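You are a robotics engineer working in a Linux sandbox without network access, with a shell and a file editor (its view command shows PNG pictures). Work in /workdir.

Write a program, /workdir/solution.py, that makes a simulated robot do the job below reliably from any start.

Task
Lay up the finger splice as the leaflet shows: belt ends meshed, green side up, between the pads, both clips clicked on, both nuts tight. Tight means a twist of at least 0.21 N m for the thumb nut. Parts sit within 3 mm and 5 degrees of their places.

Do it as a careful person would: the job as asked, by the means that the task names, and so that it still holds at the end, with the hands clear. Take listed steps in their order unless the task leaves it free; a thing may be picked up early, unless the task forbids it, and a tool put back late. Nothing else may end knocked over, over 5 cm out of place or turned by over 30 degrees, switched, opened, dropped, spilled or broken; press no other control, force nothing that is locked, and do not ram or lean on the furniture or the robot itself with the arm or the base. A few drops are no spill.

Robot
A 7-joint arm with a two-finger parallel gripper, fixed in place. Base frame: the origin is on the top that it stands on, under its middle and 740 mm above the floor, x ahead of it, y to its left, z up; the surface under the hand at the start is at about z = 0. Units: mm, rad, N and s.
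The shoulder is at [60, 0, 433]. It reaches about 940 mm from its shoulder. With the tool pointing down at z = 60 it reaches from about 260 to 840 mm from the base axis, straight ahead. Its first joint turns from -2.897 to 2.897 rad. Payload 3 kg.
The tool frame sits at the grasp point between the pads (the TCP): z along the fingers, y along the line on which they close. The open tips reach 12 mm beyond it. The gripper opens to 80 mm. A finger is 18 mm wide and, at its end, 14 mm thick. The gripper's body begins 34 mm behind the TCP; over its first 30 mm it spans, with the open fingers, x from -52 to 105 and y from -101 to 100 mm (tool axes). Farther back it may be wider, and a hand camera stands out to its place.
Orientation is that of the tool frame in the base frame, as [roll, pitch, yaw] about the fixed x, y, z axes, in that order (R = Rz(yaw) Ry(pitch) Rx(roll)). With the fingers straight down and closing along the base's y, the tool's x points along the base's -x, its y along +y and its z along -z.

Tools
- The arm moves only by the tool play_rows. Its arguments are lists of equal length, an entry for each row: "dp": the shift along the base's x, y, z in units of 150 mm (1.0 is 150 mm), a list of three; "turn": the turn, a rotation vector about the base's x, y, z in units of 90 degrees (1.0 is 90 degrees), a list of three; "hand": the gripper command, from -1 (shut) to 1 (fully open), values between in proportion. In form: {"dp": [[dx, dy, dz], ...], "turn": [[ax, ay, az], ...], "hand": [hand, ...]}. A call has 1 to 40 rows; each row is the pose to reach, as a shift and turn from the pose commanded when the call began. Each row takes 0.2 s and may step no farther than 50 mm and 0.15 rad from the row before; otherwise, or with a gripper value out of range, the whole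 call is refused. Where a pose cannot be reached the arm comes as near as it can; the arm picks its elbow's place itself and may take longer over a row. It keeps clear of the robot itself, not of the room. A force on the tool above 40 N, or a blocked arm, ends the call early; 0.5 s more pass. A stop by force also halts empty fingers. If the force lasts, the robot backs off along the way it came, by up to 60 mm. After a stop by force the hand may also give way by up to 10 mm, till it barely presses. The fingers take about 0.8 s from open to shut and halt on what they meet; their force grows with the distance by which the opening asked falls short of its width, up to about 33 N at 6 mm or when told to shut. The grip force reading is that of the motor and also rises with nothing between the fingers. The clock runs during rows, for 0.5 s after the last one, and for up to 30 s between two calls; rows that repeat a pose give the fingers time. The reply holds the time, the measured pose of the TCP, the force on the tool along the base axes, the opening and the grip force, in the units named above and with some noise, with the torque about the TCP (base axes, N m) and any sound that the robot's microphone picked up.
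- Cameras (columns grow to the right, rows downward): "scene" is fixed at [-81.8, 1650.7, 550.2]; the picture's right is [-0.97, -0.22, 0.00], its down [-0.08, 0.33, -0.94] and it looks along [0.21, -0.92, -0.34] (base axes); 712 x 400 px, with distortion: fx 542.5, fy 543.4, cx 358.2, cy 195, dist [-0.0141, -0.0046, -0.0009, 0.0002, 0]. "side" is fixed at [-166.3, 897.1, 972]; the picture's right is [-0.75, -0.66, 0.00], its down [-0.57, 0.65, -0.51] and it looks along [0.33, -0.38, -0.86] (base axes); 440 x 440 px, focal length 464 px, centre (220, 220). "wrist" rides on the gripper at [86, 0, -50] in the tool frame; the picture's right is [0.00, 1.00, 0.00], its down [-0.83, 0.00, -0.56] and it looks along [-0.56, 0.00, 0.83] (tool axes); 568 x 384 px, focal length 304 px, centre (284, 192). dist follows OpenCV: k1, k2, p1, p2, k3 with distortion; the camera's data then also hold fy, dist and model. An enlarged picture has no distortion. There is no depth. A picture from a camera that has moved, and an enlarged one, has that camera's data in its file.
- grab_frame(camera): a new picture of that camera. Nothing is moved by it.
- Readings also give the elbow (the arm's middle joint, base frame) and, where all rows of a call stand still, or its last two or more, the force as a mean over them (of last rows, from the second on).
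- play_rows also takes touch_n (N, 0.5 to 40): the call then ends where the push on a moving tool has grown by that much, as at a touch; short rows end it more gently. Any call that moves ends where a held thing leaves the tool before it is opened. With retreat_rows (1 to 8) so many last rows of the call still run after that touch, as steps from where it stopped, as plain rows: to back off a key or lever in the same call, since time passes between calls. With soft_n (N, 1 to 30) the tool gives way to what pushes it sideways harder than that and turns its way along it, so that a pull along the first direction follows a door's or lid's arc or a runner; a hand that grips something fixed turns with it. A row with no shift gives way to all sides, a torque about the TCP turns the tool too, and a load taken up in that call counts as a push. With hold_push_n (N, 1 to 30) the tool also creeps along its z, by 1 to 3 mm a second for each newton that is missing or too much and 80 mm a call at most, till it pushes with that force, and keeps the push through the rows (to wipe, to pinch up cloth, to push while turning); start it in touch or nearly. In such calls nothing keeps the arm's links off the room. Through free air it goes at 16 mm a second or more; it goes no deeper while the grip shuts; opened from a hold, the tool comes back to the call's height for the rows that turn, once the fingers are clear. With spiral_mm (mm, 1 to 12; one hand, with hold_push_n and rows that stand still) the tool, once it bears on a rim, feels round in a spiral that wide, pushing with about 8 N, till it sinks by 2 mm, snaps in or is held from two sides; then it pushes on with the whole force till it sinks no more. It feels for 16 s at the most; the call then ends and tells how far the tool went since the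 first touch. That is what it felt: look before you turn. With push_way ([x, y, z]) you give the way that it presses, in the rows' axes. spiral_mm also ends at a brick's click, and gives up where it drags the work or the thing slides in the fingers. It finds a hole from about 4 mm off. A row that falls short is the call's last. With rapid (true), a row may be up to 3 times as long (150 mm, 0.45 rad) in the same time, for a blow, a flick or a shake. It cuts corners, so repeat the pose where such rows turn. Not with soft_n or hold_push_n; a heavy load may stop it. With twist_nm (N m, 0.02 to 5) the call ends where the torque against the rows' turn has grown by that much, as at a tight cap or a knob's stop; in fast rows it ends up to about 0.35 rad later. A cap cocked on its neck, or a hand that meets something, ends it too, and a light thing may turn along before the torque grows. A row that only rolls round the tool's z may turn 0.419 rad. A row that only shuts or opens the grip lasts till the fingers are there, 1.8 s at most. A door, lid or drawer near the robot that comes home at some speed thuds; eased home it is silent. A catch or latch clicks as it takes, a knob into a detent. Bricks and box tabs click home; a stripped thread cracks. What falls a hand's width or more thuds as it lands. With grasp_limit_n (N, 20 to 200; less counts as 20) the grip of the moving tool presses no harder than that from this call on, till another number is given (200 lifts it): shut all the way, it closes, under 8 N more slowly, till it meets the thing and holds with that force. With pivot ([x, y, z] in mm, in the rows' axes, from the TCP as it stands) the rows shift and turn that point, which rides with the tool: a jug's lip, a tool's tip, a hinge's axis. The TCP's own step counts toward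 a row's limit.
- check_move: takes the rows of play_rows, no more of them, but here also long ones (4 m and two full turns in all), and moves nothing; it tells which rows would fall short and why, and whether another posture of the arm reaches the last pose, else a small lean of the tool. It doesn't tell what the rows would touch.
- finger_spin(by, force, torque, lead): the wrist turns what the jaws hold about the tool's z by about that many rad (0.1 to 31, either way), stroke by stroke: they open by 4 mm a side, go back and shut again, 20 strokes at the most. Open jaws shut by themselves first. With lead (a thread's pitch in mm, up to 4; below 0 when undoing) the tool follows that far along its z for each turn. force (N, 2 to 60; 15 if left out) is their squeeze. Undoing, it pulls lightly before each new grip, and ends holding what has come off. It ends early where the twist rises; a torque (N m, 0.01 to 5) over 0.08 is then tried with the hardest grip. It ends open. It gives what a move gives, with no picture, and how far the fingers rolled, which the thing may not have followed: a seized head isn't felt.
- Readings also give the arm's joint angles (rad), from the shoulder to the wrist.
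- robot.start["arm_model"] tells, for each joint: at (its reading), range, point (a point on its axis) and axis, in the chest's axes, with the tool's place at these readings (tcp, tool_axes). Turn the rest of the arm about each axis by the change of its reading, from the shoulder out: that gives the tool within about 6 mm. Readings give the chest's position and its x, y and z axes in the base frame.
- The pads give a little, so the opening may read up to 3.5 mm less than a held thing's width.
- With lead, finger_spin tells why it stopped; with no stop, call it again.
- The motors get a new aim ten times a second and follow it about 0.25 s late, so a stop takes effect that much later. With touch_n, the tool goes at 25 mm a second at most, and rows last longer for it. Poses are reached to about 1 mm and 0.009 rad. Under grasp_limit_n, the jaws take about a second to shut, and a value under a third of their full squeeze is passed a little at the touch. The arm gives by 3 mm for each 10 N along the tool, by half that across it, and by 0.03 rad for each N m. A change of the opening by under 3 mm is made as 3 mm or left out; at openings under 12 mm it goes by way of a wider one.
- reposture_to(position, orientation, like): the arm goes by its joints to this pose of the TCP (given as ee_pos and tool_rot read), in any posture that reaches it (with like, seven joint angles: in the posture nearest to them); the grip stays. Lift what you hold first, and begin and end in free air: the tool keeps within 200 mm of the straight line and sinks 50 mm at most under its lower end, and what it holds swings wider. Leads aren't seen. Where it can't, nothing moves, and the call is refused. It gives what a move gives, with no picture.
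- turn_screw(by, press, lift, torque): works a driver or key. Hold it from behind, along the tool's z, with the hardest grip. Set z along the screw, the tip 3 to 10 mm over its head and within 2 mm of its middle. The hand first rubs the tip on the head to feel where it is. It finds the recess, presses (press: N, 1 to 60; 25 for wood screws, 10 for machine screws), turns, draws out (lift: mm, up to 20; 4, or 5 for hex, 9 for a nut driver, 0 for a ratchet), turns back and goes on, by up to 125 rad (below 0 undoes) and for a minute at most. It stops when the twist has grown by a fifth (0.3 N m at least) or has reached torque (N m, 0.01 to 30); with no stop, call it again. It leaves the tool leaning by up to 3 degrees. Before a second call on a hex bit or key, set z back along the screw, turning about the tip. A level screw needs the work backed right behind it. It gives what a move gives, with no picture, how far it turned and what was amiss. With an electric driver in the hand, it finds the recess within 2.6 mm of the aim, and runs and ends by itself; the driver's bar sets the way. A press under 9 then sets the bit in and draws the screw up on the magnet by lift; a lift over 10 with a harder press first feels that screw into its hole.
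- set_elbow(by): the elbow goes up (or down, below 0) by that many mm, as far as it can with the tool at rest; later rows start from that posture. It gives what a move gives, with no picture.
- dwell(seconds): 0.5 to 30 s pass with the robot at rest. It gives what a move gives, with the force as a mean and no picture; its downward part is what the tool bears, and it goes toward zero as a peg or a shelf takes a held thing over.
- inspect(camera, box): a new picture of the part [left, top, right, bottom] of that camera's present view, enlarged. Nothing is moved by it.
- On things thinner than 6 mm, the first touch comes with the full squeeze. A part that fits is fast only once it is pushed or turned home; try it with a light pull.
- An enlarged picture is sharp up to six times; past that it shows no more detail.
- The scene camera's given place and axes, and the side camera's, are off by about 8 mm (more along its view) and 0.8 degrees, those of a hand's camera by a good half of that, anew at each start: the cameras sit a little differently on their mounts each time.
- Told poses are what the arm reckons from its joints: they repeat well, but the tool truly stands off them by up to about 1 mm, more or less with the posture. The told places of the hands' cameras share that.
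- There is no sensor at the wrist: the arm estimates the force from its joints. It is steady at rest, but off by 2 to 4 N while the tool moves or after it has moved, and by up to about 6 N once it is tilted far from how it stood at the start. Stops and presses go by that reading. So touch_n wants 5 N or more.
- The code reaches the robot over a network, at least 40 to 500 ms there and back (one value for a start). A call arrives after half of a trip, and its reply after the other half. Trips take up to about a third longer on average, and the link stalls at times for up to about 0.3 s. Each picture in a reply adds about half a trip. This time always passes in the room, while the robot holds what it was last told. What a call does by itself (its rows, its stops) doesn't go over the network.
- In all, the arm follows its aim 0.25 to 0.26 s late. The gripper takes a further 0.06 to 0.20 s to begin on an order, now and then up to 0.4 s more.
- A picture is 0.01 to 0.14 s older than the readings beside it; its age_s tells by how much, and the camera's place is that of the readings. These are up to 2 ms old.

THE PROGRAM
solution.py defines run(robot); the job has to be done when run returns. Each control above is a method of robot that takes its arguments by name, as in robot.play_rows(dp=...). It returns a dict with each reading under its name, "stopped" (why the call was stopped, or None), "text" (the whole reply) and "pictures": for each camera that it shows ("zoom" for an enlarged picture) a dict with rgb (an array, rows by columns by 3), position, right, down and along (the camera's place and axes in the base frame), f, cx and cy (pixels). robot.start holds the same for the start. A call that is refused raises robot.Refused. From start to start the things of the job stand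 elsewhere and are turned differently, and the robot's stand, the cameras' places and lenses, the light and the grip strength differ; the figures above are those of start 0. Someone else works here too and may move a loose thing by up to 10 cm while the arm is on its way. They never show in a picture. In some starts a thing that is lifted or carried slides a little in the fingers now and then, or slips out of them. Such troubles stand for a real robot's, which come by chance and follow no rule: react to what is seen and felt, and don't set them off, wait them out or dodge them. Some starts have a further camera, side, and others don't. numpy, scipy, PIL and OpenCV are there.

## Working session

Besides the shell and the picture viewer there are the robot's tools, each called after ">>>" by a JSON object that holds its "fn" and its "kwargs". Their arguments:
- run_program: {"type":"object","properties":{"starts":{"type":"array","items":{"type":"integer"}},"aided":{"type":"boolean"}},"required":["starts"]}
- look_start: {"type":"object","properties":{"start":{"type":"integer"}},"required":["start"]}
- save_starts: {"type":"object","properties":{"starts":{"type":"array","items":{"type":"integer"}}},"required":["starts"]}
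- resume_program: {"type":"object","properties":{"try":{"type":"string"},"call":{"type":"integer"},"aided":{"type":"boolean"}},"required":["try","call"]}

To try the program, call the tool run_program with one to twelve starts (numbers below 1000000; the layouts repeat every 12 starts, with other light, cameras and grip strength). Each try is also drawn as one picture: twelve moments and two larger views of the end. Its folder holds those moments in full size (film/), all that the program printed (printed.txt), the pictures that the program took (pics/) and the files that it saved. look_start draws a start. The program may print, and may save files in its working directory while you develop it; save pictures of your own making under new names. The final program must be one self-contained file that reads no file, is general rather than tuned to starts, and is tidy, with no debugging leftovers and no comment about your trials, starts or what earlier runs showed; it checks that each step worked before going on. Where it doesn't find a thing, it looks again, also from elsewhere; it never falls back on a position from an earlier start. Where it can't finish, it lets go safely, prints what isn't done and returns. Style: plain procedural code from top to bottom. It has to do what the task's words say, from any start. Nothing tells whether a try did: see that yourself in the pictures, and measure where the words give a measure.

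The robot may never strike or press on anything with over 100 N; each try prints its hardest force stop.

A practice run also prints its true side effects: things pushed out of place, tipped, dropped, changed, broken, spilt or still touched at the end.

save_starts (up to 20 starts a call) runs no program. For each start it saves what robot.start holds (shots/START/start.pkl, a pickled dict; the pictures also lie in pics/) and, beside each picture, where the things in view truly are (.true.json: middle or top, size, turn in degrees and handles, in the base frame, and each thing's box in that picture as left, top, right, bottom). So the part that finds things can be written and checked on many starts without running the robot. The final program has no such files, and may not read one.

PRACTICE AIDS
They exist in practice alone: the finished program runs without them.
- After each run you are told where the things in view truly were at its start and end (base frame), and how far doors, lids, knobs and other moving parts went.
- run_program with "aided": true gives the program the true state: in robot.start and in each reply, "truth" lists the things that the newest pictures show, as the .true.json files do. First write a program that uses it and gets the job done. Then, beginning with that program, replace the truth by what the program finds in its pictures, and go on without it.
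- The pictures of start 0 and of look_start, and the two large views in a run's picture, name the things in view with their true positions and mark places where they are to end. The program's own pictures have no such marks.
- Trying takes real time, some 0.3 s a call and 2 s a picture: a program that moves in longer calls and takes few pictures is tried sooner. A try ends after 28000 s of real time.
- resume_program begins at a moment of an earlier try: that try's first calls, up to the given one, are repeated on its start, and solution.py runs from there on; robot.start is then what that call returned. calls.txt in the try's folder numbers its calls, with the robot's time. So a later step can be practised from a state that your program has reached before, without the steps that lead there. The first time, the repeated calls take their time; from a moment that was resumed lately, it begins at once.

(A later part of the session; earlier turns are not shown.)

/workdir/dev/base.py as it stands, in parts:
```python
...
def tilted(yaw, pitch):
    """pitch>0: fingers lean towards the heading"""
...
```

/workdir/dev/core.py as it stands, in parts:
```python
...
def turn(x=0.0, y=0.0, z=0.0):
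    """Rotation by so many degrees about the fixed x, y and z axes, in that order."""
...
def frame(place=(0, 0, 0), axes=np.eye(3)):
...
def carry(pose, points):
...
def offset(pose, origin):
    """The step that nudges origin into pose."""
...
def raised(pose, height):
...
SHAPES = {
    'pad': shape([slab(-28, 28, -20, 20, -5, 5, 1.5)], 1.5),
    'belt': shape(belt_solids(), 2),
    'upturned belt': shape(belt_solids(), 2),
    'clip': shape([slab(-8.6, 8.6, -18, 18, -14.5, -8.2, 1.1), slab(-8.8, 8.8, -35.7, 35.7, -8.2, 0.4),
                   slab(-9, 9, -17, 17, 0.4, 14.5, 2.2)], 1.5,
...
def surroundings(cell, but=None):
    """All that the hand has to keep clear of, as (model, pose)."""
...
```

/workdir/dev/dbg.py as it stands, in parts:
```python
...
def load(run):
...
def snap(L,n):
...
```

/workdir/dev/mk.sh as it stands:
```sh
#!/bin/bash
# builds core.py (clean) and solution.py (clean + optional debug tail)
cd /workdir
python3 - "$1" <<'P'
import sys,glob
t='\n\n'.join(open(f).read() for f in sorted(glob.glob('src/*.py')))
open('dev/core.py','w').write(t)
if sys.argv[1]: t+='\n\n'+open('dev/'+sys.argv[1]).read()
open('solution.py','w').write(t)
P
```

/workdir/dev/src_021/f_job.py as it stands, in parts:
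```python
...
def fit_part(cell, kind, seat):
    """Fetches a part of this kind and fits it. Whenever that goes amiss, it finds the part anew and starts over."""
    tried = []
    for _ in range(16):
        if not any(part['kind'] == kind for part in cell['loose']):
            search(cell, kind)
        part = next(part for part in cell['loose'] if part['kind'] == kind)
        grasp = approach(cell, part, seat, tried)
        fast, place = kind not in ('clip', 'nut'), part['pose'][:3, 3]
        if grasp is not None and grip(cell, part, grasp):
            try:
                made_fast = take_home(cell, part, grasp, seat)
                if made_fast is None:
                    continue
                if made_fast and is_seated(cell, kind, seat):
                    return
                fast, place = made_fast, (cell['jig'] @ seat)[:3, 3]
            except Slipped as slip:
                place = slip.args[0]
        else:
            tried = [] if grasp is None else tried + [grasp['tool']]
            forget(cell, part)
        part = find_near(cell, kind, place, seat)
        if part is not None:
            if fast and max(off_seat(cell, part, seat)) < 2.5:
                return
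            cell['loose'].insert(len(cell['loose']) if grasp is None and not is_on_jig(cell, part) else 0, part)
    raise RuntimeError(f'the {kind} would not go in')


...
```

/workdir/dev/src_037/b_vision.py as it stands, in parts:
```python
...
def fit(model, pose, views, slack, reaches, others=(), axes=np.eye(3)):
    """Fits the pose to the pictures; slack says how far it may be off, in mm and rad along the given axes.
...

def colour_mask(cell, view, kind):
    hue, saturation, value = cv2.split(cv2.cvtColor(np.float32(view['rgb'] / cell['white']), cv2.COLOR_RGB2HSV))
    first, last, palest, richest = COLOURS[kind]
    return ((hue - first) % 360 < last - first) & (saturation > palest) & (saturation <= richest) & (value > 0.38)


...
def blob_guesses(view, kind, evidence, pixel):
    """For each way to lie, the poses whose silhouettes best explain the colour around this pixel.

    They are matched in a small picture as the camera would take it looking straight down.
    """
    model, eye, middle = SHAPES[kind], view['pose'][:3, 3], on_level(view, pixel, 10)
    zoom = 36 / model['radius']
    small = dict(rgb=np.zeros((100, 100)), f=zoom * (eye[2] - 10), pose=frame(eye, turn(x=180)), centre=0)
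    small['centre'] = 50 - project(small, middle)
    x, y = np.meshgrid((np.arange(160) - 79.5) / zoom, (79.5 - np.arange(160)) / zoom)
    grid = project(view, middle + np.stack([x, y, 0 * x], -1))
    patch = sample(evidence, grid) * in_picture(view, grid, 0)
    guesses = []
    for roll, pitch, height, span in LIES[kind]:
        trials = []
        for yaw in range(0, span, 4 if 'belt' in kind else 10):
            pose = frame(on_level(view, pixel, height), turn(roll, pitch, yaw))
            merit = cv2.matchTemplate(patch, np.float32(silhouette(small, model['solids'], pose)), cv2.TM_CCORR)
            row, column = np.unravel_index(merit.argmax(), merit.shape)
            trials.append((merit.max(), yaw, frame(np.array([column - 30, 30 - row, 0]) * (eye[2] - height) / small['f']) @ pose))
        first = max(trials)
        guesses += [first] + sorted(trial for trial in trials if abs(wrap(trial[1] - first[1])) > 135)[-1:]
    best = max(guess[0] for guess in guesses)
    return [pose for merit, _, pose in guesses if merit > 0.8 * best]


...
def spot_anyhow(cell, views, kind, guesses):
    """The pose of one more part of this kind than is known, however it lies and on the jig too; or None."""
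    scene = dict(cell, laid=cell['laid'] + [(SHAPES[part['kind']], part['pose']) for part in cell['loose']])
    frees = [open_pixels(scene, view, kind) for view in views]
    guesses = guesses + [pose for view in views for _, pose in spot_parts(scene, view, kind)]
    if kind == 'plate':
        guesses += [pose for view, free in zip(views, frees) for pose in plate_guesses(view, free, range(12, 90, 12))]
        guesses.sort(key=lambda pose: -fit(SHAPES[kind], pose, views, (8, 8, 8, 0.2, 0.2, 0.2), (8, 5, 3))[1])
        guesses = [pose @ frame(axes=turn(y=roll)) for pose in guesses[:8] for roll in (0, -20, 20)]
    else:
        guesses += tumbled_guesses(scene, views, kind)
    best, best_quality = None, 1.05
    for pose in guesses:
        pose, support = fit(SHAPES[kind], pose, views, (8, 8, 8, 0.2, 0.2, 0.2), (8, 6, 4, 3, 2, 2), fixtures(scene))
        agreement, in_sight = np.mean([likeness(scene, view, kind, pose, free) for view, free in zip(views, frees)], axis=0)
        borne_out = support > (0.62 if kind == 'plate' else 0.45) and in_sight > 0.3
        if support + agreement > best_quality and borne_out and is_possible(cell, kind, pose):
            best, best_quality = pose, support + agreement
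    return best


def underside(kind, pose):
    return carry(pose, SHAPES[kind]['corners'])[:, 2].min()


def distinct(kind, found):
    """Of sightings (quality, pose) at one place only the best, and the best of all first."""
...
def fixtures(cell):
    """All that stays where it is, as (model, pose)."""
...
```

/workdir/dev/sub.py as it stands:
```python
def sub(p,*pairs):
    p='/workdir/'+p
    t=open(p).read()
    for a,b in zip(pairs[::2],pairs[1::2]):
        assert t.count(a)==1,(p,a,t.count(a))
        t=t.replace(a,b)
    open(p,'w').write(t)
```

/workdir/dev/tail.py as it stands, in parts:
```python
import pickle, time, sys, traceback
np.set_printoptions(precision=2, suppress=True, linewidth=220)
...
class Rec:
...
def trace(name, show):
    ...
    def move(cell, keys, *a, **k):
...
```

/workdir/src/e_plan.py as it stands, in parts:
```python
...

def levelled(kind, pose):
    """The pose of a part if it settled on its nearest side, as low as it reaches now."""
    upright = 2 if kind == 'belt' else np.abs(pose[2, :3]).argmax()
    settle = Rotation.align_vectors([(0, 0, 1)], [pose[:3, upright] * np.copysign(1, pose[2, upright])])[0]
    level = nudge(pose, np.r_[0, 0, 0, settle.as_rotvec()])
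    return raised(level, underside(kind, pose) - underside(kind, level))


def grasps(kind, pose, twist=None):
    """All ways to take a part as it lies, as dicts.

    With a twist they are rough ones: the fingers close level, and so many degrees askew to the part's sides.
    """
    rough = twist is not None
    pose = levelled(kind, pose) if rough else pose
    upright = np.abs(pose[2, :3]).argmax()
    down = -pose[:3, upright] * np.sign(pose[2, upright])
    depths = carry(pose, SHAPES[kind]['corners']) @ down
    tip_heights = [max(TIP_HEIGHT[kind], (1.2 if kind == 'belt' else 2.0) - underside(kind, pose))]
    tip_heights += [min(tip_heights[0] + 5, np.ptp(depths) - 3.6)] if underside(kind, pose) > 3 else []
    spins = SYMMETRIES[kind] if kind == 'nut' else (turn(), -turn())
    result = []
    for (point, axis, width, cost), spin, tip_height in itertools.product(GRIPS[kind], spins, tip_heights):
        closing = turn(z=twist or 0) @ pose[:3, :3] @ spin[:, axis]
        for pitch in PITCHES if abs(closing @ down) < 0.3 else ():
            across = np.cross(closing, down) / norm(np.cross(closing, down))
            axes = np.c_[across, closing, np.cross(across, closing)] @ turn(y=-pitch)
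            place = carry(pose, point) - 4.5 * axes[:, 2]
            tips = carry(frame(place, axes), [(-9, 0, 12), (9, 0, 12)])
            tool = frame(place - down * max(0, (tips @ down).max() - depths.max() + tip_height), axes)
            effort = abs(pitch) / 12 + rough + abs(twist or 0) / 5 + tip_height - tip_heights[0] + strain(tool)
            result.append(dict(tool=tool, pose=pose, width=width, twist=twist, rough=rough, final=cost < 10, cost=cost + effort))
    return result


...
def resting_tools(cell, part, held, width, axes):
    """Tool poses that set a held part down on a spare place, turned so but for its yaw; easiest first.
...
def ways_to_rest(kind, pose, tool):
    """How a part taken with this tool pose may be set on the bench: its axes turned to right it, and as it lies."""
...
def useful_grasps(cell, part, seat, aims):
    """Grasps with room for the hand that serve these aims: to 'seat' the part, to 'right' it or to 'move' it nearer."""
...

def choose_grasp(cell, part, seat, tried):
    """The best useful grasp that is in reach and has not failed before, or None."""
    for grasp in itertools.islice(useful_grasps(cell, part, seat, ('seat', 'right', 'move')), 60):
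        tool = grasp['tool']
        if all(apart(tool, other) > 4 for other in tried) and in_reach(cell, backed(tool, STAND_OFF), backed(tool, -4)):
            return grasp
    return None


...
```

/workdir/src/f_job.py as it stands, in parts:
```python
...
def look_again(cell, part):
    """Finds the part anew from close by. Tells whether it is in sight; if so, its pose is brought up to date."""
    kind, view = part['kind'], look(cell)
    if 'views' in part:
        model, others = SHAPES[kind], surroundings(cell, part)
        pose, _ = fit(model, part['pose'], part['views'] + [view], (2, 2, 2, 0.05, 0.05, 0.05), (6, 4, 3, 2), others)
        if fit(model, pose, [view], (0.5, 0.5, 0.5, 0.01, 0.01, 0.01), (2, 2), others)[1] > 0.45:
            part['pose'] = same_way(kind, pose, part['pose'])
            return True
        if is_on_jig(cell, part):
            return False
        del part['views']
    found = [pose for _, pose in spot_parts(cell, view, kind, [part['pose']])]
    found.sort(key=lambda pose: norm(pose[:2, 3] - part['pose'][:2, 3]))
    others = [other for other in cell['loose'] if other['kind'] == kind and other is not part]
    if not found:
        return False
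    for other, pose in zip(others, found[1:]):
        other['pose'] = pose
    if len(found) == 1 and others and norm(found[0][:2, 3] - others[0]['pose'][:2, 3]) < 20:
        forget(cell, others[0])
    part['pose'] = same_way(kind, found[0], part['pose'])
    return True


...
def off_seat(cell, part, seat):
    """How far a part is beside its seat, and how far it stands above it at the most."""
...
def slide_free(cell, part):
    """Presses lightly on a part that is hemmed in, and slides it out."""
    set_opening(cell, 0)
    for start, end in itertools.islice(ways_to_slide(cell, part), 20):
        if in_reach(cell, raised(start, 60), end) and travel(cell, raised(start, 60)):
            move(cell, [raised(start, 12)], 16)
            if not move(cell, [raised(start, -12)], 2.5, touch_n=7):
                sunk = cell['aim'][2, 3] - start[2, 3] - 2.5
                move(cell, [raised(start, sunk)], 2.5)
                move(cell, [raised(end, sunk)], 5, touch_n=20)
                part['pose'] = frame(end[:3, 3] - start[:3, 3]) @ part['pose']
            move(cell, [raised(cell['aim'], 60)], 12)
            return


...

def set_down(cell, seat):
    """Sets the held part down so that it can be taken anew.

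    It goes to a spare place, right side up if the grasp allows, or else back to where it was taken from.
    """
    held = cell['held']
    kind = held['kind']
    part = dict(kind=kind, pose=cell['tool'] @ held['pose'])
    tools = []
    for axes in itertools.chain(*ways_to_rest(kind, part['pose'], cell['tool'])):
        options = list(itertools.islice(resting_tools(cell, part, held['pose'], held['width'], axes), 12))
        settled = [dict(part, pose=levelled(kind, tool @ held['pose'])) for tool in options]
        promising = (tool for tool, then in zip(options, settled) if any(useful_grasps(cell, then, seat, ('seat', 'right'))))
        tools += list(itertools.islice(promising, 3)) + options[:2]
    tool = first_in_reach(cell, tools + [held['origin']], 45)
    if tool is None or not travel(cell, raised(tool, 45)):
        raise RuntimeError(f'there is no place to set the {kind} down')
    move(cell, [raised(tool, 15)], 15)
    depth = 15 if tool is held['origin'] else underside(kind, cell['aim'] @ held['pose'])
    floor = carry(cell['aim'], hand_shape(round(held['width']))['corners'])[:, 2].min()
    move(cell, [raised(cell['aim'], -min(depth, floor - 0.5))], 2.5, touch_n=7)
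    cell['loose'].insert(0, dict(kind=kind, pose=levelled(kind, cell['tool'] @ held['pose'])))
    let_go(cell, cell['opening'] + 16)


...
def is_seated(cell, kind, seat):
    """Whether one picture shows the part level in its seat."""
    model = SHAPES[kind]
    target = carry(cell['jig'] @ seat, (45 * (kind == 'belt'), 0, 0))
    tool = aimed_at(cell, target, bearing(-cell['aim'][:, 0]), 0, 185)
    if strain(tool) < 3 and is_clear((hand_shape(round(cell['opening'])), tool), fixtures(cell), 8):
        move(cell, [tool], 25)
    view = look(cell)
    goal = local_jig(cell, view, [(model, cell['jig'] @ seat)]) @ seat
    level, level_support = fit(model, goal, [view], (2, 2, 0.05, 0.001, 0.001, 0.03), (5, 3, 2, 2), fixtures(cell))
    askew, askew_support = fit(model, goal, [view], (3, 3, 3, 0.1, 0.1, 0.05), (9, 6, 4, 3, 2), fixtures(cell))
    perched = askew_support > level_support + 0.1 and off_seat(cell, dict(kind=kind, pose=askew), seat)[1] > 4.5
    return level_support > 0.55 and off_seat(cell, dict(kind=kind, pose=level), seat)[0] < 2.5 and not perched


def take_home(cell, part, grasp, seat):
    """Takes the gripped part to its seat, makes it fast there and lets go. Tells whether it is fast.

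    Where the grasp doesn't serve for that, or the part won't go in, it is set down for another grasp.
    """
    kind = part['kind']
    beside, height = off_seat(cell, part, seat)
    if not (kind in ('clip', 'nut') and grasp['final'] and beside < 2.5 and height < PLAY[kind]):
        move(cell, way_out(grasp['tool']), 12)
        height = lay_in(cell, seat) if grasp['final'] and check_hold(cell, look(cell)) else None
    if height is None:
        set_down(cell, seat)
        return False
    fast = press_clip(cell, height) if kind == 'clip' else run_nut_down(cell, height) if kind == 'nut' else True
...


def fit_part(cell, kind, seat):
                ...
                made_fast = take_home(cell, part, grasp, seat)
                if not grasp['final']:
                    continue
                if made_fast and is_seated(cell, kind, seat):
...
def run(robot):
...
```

View /workdir/pics/m.png

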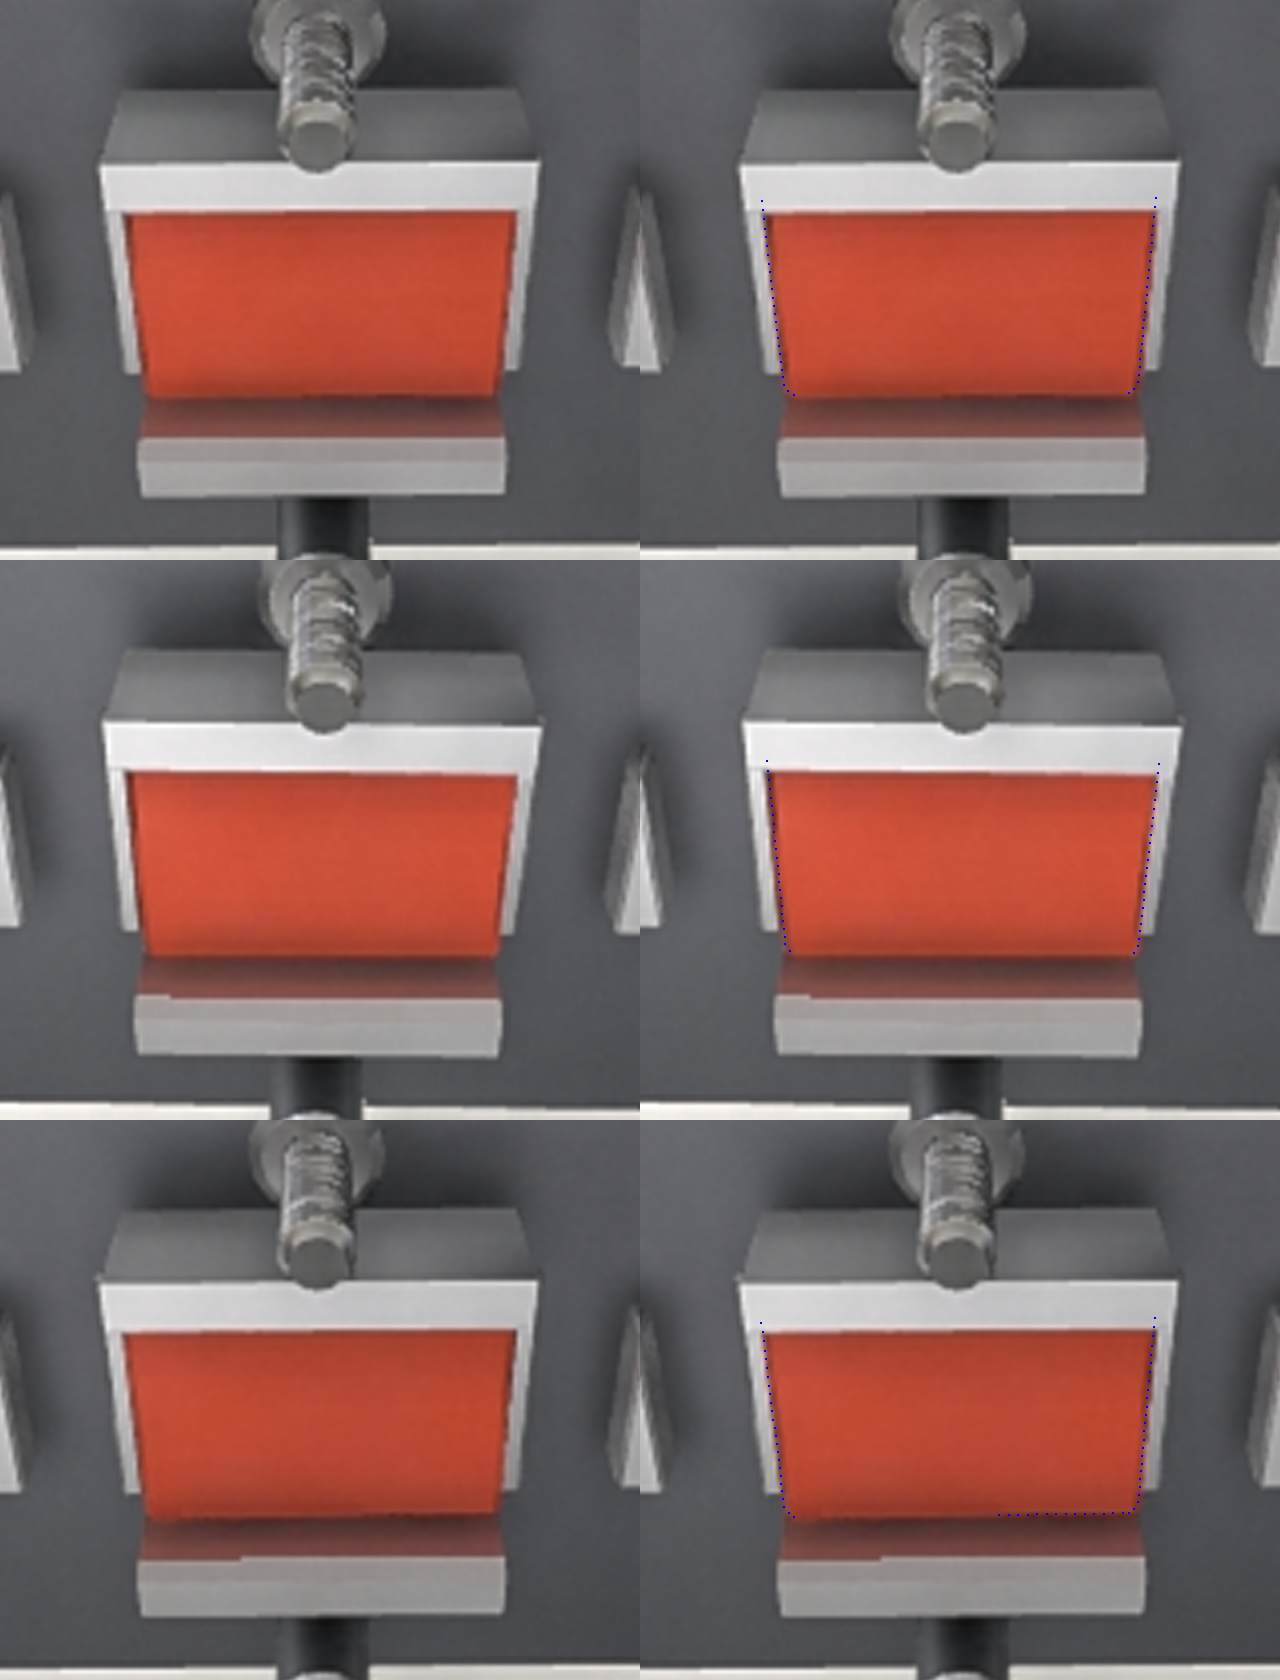

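```bash
cd /workdir; for d in runs/021_* runs/026_* runs/037_*; do n=$(grep -c "left the tool" $d/trace.txt); [ $n -gt 0 ] && echo $d $(awk '/STEP/{k=$5} /grip True/{g=$0} /left the tool/{printf "%s%s ", k, (g ~ /6[45]\.[0-9]/ ? "(tilt)" : "")}' $d/trace.txt); done; python3 - <<'P'
import sys; sys.path.insert(0,'dev')
from sub import sub
t=open('src/e_plan.py').read()
a=t.index('def levelled('); b=t.index('def grasps(')
lev=t[a:b]; open('src/e_plan.py','w').write(t[:a]+t[b:])
sub('src/b_vision.py',
'''def underside(kind, pose):
    return carry(pose, SHAPES[kind]['corners'])[:, 2].min()


''','',
'''def colour_mask(''', '''def underside(kind, pose):
    return carry(pose, SHAPES[kind]['corners'])[:, 2].min()


'''+lev.replace("kind == 'belt'","'belt' in kind")+'''def fit_anyhow(kind, pose, views, others):
    """Fits a part that may lie tilted. A slight tilt hardly shows, so it counts as level where that fits as well."""
    pose, support = fit(SHAPES[kind], pose, views, (8, 8, 8, 0.2, 0.2, 0.2), (8, 6, 4, 3, 2, 2), others)
    level, level_support = fit(SHAPES[kind], levelled(kind, pose), views, (3, 3, 3, 0.001, 0.001, 0.05), (3, 2, 2), others)
    return (level, level_support) if level_support > support - 0.05 else (pose, support)


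def colour_mask(''',
"pose, support = fit(SHAPES[kind], pose, views, (8, 8, 8, 0.2, 0.2, 0.2), (8, 6, 4, 3, 2, 2), fixtures(scene))",
"pose, support = fit_anyhow(kind, pose, views, fixtures(scene))")
sub('src/f_job.py',
'''        model, others = SHAPES[kind], surroundings(cell, part)
        pose, _ = fit(model, part['pose'], part['views'] + [view], (2, 2, 2, 0.05, 0.05, 0.05), (6, 4, 3, 2), others)
        if fit(model, pose, [view],''','''        others = surroundings(cell, part)
        pose, _ = fit_anyhow(kind, part['pose'], part['views'] + [view], others)
        if fit(SHAPES[kind], pose, [view],''',
'''    perched = askew_support > level_support + 0.1 and off_seat(cell, dict(kind=kind, pose=askew), seat)[1] > 4.5
    return level_support > 0.55 and off_seat(cell, dict(kind=kind, pose=level), seat)[0] < 2.5 and not perched
''','''    level_beside, _ = off_seat(cell, dict(kind=kind, pose=level), seat)
    beside, height = off_seat(cell, dict(kind=kind, pose=askew), seat)
    if height > 4.5 and askew_support > level_support + 0.1:
        return False
    return level_support > 0.55 and level_beside < 2.5 or askew_support > 0.75 and beside < 2.5
''',
'''    """Takes the gripped part to its seat, makes it fast there and lets go. Tells whether it is fast.

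    Where the grasp doesn't serve for that, or the part won't go in, it is set down for another grasp.
''','''    """Takes the gripped part to its seat, makes it fast there and lets go. Tells whether it is fast.

    Where the grasp doesn't serve for that, or the part won't go in, it is set down for another grasp, which gives None.
''',
'''        set_down(cell, seat)
        return False''','''        set_down(cell, seat)
        return None''',
"                if not grasp['final']:\n                    continue", "                if made_fast is None:\n                    continue",
'''    tools = []
    for axes in itertools.chain(*ways_to_rest(kind, part['pose'], cell['tool'])):
        options = list(itertools.islice(resting_tools(cell, part, held['pose'], held['width'], axes), 12))
        settled = [dict(part, pose=levelled(kind, tool @ held['pose'])) for tool in options]
        promising = (tool for tool, then in zip(options, settled) if any(useful_grasps(cell, then, seat, ('seat', 'right'))))
        tools += list(itertools.islice(promising, 3)) + options[:2]
''','''    tools = []
    for axes in itertools.chain(*ways_to_rest(kind, part['pose'], cell['tool'])):
        options = itertools.islice(resting_tools(cell, part, held['pose'], held['width'], axes), 12)
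        tools += sorted(options, key=lambda tool: next_effort(cell, kind, levelled(kind, tool @ held['pose']), seat))[:5]
''',
'move(cell, [raised(end, sunk)], 5, touch_n=20)','move(cell, [raised(end, sunk)], 5, touch_n=16)')
sub('src/e_plan.py',
'''def choose_grasp(''','''def next_effort(cell, kind, pose, seat):
    """About how hard it would be to go on with a part that lay so."""
    options = useful_grasps(cell, dict(kind=kind, pose=pose), seat, ('seat', 'right'))
    return next((round(grasp['cost']) + 30 * (not grasp['final']) for grasp in options), np.inf)


def choose_grasp(''')
P
dev/mk.sh tail.py
cat > /tmp/v6.py <<'P'
import sys; sys.path.insert(0,'/workdir/dev')
from dbg import *
import re
from multiprocessing import Pool
def job(run):
    L=load(run); out=[]
    for m in re.finditer(r'\[(\d+) \d+s\] find_near (\w+) near .*?-> \[([^\]]*)\]\[([^\]]*)\]',open(f'/workdir/runs/{run}/trace.txt').read()):
        n=int(m.group(1)); kind=m.group(2); P=frame(np.array(m.group(3).split(),float),turn(*np.array(m.group(4).split(),float)))
        ks=sorted(k for k in L[2] if k<=n)[-2:]
        if run=='037_start100' and n>320: continue
        (c,v1),(c,v2)=snap(L,ks[0]),snap(L,ks[1])
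        a,s=fit(SHAPES[kind],P,[v1,v2],(8,8,8,.2,.2,.2),(8,6,4,3,2,2),fixtures(c))
        b,s2=fit(SHAPES[kind],levelled(kind,a),[v1,v2],(3,3,3,.001,.001,.05),(3,2,2),fixtures(c))
        tilt=np.degrees(norm(offset(a,levelled(kind,a))[3:]))
        if tilt>2.5: out.append(f"{run[2:]} {n} {kind} tilt {tilt:.1f} sup {s:.2f} level {s2:.2f} under {underside(kind,a):.1f} {underside(kind,b):.1f} {'LEVEL' if s2>s-.05 else ''}")
    return out
runs=[d.split('/')[-1] for d in sorted(glob.glob('/workdir/runs/03[79]_*')+glob.glob('/workdir/runs/028_*'))]
with Pool(4) as p:
    for o in p.map(job,runs): print('\n'.join(o)) if o else 0
P
python3 /tmp/v6.py 2>&1 | tail -70
```

```text
runs/021_start13 clip clip(tilt)
runs/021_start16 pad
runs/021_start17 plate
runs/021_start18 pad plate
runs/021_start19 belt nut nut
runs/021_start21 clip nut
runs/026_start25 clip nut nut
runs/026_start28 pad
runs/026_start29 pad nut nut nut
runs/026_start30 belt nut nut
runs/026_start32 plate
runs/026_start35 clip(tilt)
runs/037_start100 clip clip(tilt) clip plate
runs/037_start104 belt clip nut
runs/037_start106 nut
runs/037_start7 pad pad nut nut
8_start10 43 pad tilt 35.6 sup 0.89 level 0.46 under 17.7 13.8 
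8_start10 78 belt tilt 12.4 sup 0.87 level 0.43 under 24.4 28.2 
8_start10 114 belt tilt 12.5 sup 0.87 level 0.40 under 20.6 24.2 
8_start10 412 pad tilt 17.5 sup 0.87 level 0.72 under -0.7 3.9 
8_start10 465 plate tilt 20.2 sup 0.70 level 0.39 under -0.5 3.3 
8_start10 500 nut tilt 16.6 sup 0.67 level 0.70 under -3.9 -0.8 LEVEL
8_start11 41 pad tilt 29.4 sup 0.91 level 0.28 under 18.7 17.3 
8_start11 56 pad tilt 11.0 sup 0.79 level 0.44 under 16.6 15.4 
8_start11 90 belt tilt 9.3 sup 0.75 level 0.51 under 26.5 30.3 
8_start11 279 pad tilt 11.5 sup 0.70 level 0.62 under 31.0 35.4 
8_start11 314 plate tilt 19.8 sup 0.92 level 0.43 under 35.2 38.0 
8_start11 350 nut tilt 3.0 sup 0.65 level 0.68 under -0.8 -0.1 LEVEL
8_start11 468 nut tilt 3.2 sup 0.67 level 0.74 under 15.8 15.8 LEVEL
8_start11 472 nut tilt 18.1 sup 0.61 level 0.67 under 14.0 16.0 LEVEL
8_start11 484 nut tilt 15.3 sup 0.55 level 0.72 under 13.5 15.3 LEVEL
8_start11 492 nut tilt 18.1 sup 0.53 level 0.70 under 13.3 15.4 LEVEL
8_start11 504 nut tilt 17.9 sup 0.56 level 0.72 under 12.8 15.1 LEVEL
8_start11 516 nut tilt 18.0 sup 0.51 level 0.69 under 14.1 15.7 LEVEL
8_start11 520 nut tilt 18.5 sup 0.56 level 0.74 under 13.9 15.8 LEVEL
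8_start24 78 belt tilt 11.8 sup 0.84 level 0.45 under 9.0 12.4 
8_start24 313 plate tilt 19.2 sup 0.92 level 0.48 under 0.3 0.6 
8_start5 58 pad tilt 28.6 sup 0.84 level 0.44 under 17.4 18.8 
8_start5 105 belt tilt 19.2 sup 0.88 level 0.31 under 7.3 12.2 
8_start5 173 clip tilt 2.5 sup 0.86 level 0.83 under -0.1 -0.1 LEVEL
8_start5 388 pad tilt 12.6 sup 0.80 level 0.80 under 31.3 34.1 LEVEL
8_start5 399 pad tilt 9.3 sup 0.56 level 0.53 under 27.9 33.1 LEVEL
8_start5 440 plate tilt 19.6 sup 0.77 level 0.49 under 0.5 0.9 
8_start5 530 nut tilt 7.2 sup 0.50 level 0.47 under 32.9 32.3 LEVEL
8_start5 538 nut tilt 3.0 sup 0.65 level 0.63 under 29.5 30.2 LEVEL
8_start6 93 belt tilt 2.7 sup 0.81 level 0.65 under 26.4 28.3 
8_start8 42 pad tilt 29.9 sup 0.88 level 0.57 under 0.1 -3.8 
8_start8 92 belt tilt 30.1 sup 0.85 level 0.26 under 25.7 23.8 
7_start100 217 clip tilt 2.9 sup 0.78 level 0.76 under -2.3 -0.9 LEVEL
7_start7 154 pad tilt 5.3 sup 0.76 level 0.79 under -1.9 -1.6 LEVEL
7_start7 429 nut tilt 3.2 sup 0.74 level 0.72 under -0.6 -0.1 LEVEL
9_start11 4 nut tilt 4.5 sup 0.67 level 0.63 under 15.7 16.6 LEVEL
9_start11 41 nut tilt 17.3 sup 0.53 level 0.73 under 16.3 15.7 LEVEL
9_start11 52 nut tilt 5.9 sup 0.63 level 0.54 under 17.0 17.9 
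9_start11 65 nut tilt 7.4 sup 0.61 level 0.60 under 17.3 18.5 LEVEL
9_start11 76 nut tilt 4.5 sup 0.63 level 0.65 under 16.5 16.0 LEVEL
9_start11 87 nut tilt 5.3 sup 0.63 level 0.60 under 16.7 16.8 LEVEL
```

```bash
cd /workdir; python3 - <<'P'
import sys; sys.path.insert(0,'dev')
from sub import sub
sub('src/b_vision.py',
'''    return (level, level_support) if level_support > support - 0.05 else (pose, support)''',
'''    tilt = norm(offset(level, pose)[3:5])
    return (level, level_support) if level_support > support - 0.05 + 0.3 * tilt else (pose, support)''')
P
for s in 7 104 106; do echo == $s; sed -n '/STEP 7/,$p' runs/037_start$s/trace.txt | grep -B3 -A2 "left the tool" | cut -c1-200; done
```

```text
== 7
[418 1049s] look_again True [415.4 133.8   9. ][0.  0.  1.3] 
[421 1056s] grip True opening 29.4 held [ 0.2 -0.3  7.5][-179.9   -0.   179.7] 
[423 1059s] check_hold True [-0.7  0.1  7.4][-179.9    0.   179.7] sup 0.76 
[425 1062s]   ! play_rows stopped in row 6: the held thing left the tool; the commanded pose is now the measured one [1.2, -1.2, 1.1]
[429 1068s] find_near nut near [393.7 219.4  79.3] -> [407.4 184.5   9. ][   0.     2.5 -137.5] in jig [-268.2 -174.6    8.8][ -0.    2.3 132. ] off [348.57  53.71] 
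[430 1068s] choose_grasp nut polar [392.98  27.96  16.5    0.62  -2.4  -45.42] w 29.5 open 52 cost 0.0 final True 
[432 1075s] look_again True [407.4 184.4   9.1][  -0.2    1.5 -137.5] 
[435 1082s] grip True opening 29.5 held [-0.5 -0.   7.7][-179.8   -0.1  -59.9] 
[436 1084s]   ! play_rows stopped in row 6: the held thing left the tool; the commanded pose is now the measured one [-0.2, -1.3, -0.4]
[440 1090s] find_near nut near [406.5 183.8  70.9] -> [407.1 183.9   9.6][   0.     3.4 -136.5] in jig [-268.8 -174.3    9.4][ -0.    3.2 133. ] off [348.83  53.32] 
[441 1090s] choose_grasp nut polar [392.32  27.9   17.12   0.91  -3.26 -44.36] w 29.5 open 52 cost 0.0 final True 
== 104
[253 601s] choose_grasp nut polar [221.84   3.48  16.88   0.48   9.99  -2.75] w 29.5 open 52 cost 1.0 final False 
[255 606s] look_again True [280.7  13.9   9. ][-0.   0.   0.7] 
[258 612s] grip True opening 29.3 held [-0.5 -0.7  7.7][-180.    10.  -179.4] 
[261 616s]   ! play_rows stopped in row 9: the held thing left the tool; the commanded pose is now the measured one [1.1, -0.9, -1.1]
[265 621s] find_near nut near [396.5  88.1  99.8] -> [392.3  50.5  15.9][  0.   89.4 -31.3] in jig [-237.4 -112.1   15.7][ -2.   89.4 -78.4] off [285.61  69.79] 
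[266 621s] choose_grasp nut polar [340.11   8.08  19.82  18.69  22.74 140.58] w 29.5 open 52 cost 2.5 final False 
== 106
[270 667s] choose_grasp nut polar [210.21 -31.88  17.42   7.16  13.19 151.49] w 29.5 open 52 cost 1.2 final False 
[272 672s] look_again True [ 238.3 -109.     9. ][-0.  -0.  -0.4] 
[275 679s] grip True opening 29.4 held [1.6 0.3 8.9][166.8   7.6 -60.5] 
[279 690s]   ! play_rows stopped in row 8: the held thing left the tool; the commanded pose is now the measured one [0.6, 0.7, 0.4]
[283 696s] find_near nut near [377.9 271.6 100. ] -> [393.3 241.3   9.2][ -0.    0.2 124.4] in jig [ -1.3 122.7   9. ][ 0.   0.3 79.4] off [74.68 53.07] 
[284 696s] choose_grasp nut polar [411.43  35.91  16.69  -0.22   0.01  88.48] w 29.5 open 52 cost 0.0 final True 
```

```bash
cd /workdir; sed -i 's/^import pickle, time, sys, traceback/import pickle, time, sys, traceback, warnings; warnings.filterwarnings("ignore", "Gimbal")/' dev/tail.py; dev/mk.sh tail.py; cp -r src dev/src_040; cat > dev/sum.sh <<'P'
#!/bin/bash
cd /workdir
for d in runs/$1_*; do echo ${d#runs/} $(grep fit_part $d/trace.txt | sed -E 's/\[([0-9]+) .*=== ([a-z]+).*/\1/' | awk '{printf "%d ", $1-p; p=$1}') "| slips $(grep -c 'left the tool' $d/trace.txt) unseated $(grep -c 'is_seated False' $d/trace.txt) nograsp $(grep -c 'choose_grasp .* None' $d/trace.txt) lost $(grep -c 'find_near.*None' $d/trace.txt) failed $(grep -c FAILED $d/trace.txt) force $(grep -c 'passed its limit' $d/trace.txt) refused $(grep -c REFUSED $d/trace.txt) gripF $(grep -c 'grip False' $d/trace.txt) holdF $(grep -c 'check_hold False' $d/trace.txt)"; done
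P
chmod +x dev/sum.sh; dev/sum.sh 037
```

```text
037_start100 78 17 18 48 115 18 | slips 4 unseated 0 nograsp 15 lost 1 failed 1 force 0 refused 0 gripF 0 holdF 0
037_start101 59 29 24 51 63 17 17 38 52 | slips 0 unseated 0 nograsp 0 lost 0 failed 0 force 0 refused 0 gripF 1 holdF 0
037_start102 56 20 18 19 31 31 17 68 68 | slips 0 unseated 0 nograsp 0 lost 0 failed 0 force 0 refused 0 gripF 0 holdF 0
037_start104 43 25 31 20 47 31 17 38 66 | slips 3 unseated 0 nograsp 0 lost 0 failed 0 force 0 refused 0 gripF 0 holdF 0
037_start105 44 17 24 20 32 33 17 38 37 | slips 0 unseated 0 nograsp 0 lost 0 failed 0 force 0 refused 0 gripF 0 holdF 0
037_start106 42 17 18 58 51 31 17 35 52 | slips 1 unseated 0 nograsp 0 lost 0 failed 0 force 0 refused 0 gripF 1 holdF 0
037_start107 44 17 18 34 51 18 19 35 52 | slips 0 unseated 0 nograsp 0 lost 0 failed 0 force 0 refused 0 gripF 1 holdF 0
037_start108 45 17 18 20 18 35 31 36 39 | slips 0 unseated 0 nograsp 0 lost 0 failed 0 force 0 refused 0 gripF 1 holdF 0
037_start109 44 19 18 47 46 18 17 36 35 | slips 0 unseated 0 nograsp 0 lost 0 failed 0 force 0 refused 0 gripF 0 holdF 0
037_start110 43 19 30 47 39 18 19 36 49 | slips 0 unseated 0 nograsp 0 lost 0 failed 0 force 0 refused 0 gripF 0 holdF 0
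037_start111 59 17 18 48 52 31 17 44 52 | slips 0 unseated 0 nograsp 0 lost 0 failed 0 force 0 refused 0 gripF 0 holdF 0
037_start7 197 20 18 22 55 38 26 39 63 | slips 4 unseated 2 nograsp 0 lost 1 failed 0 force 0 refused 8 gripF 0 holdF 0
```

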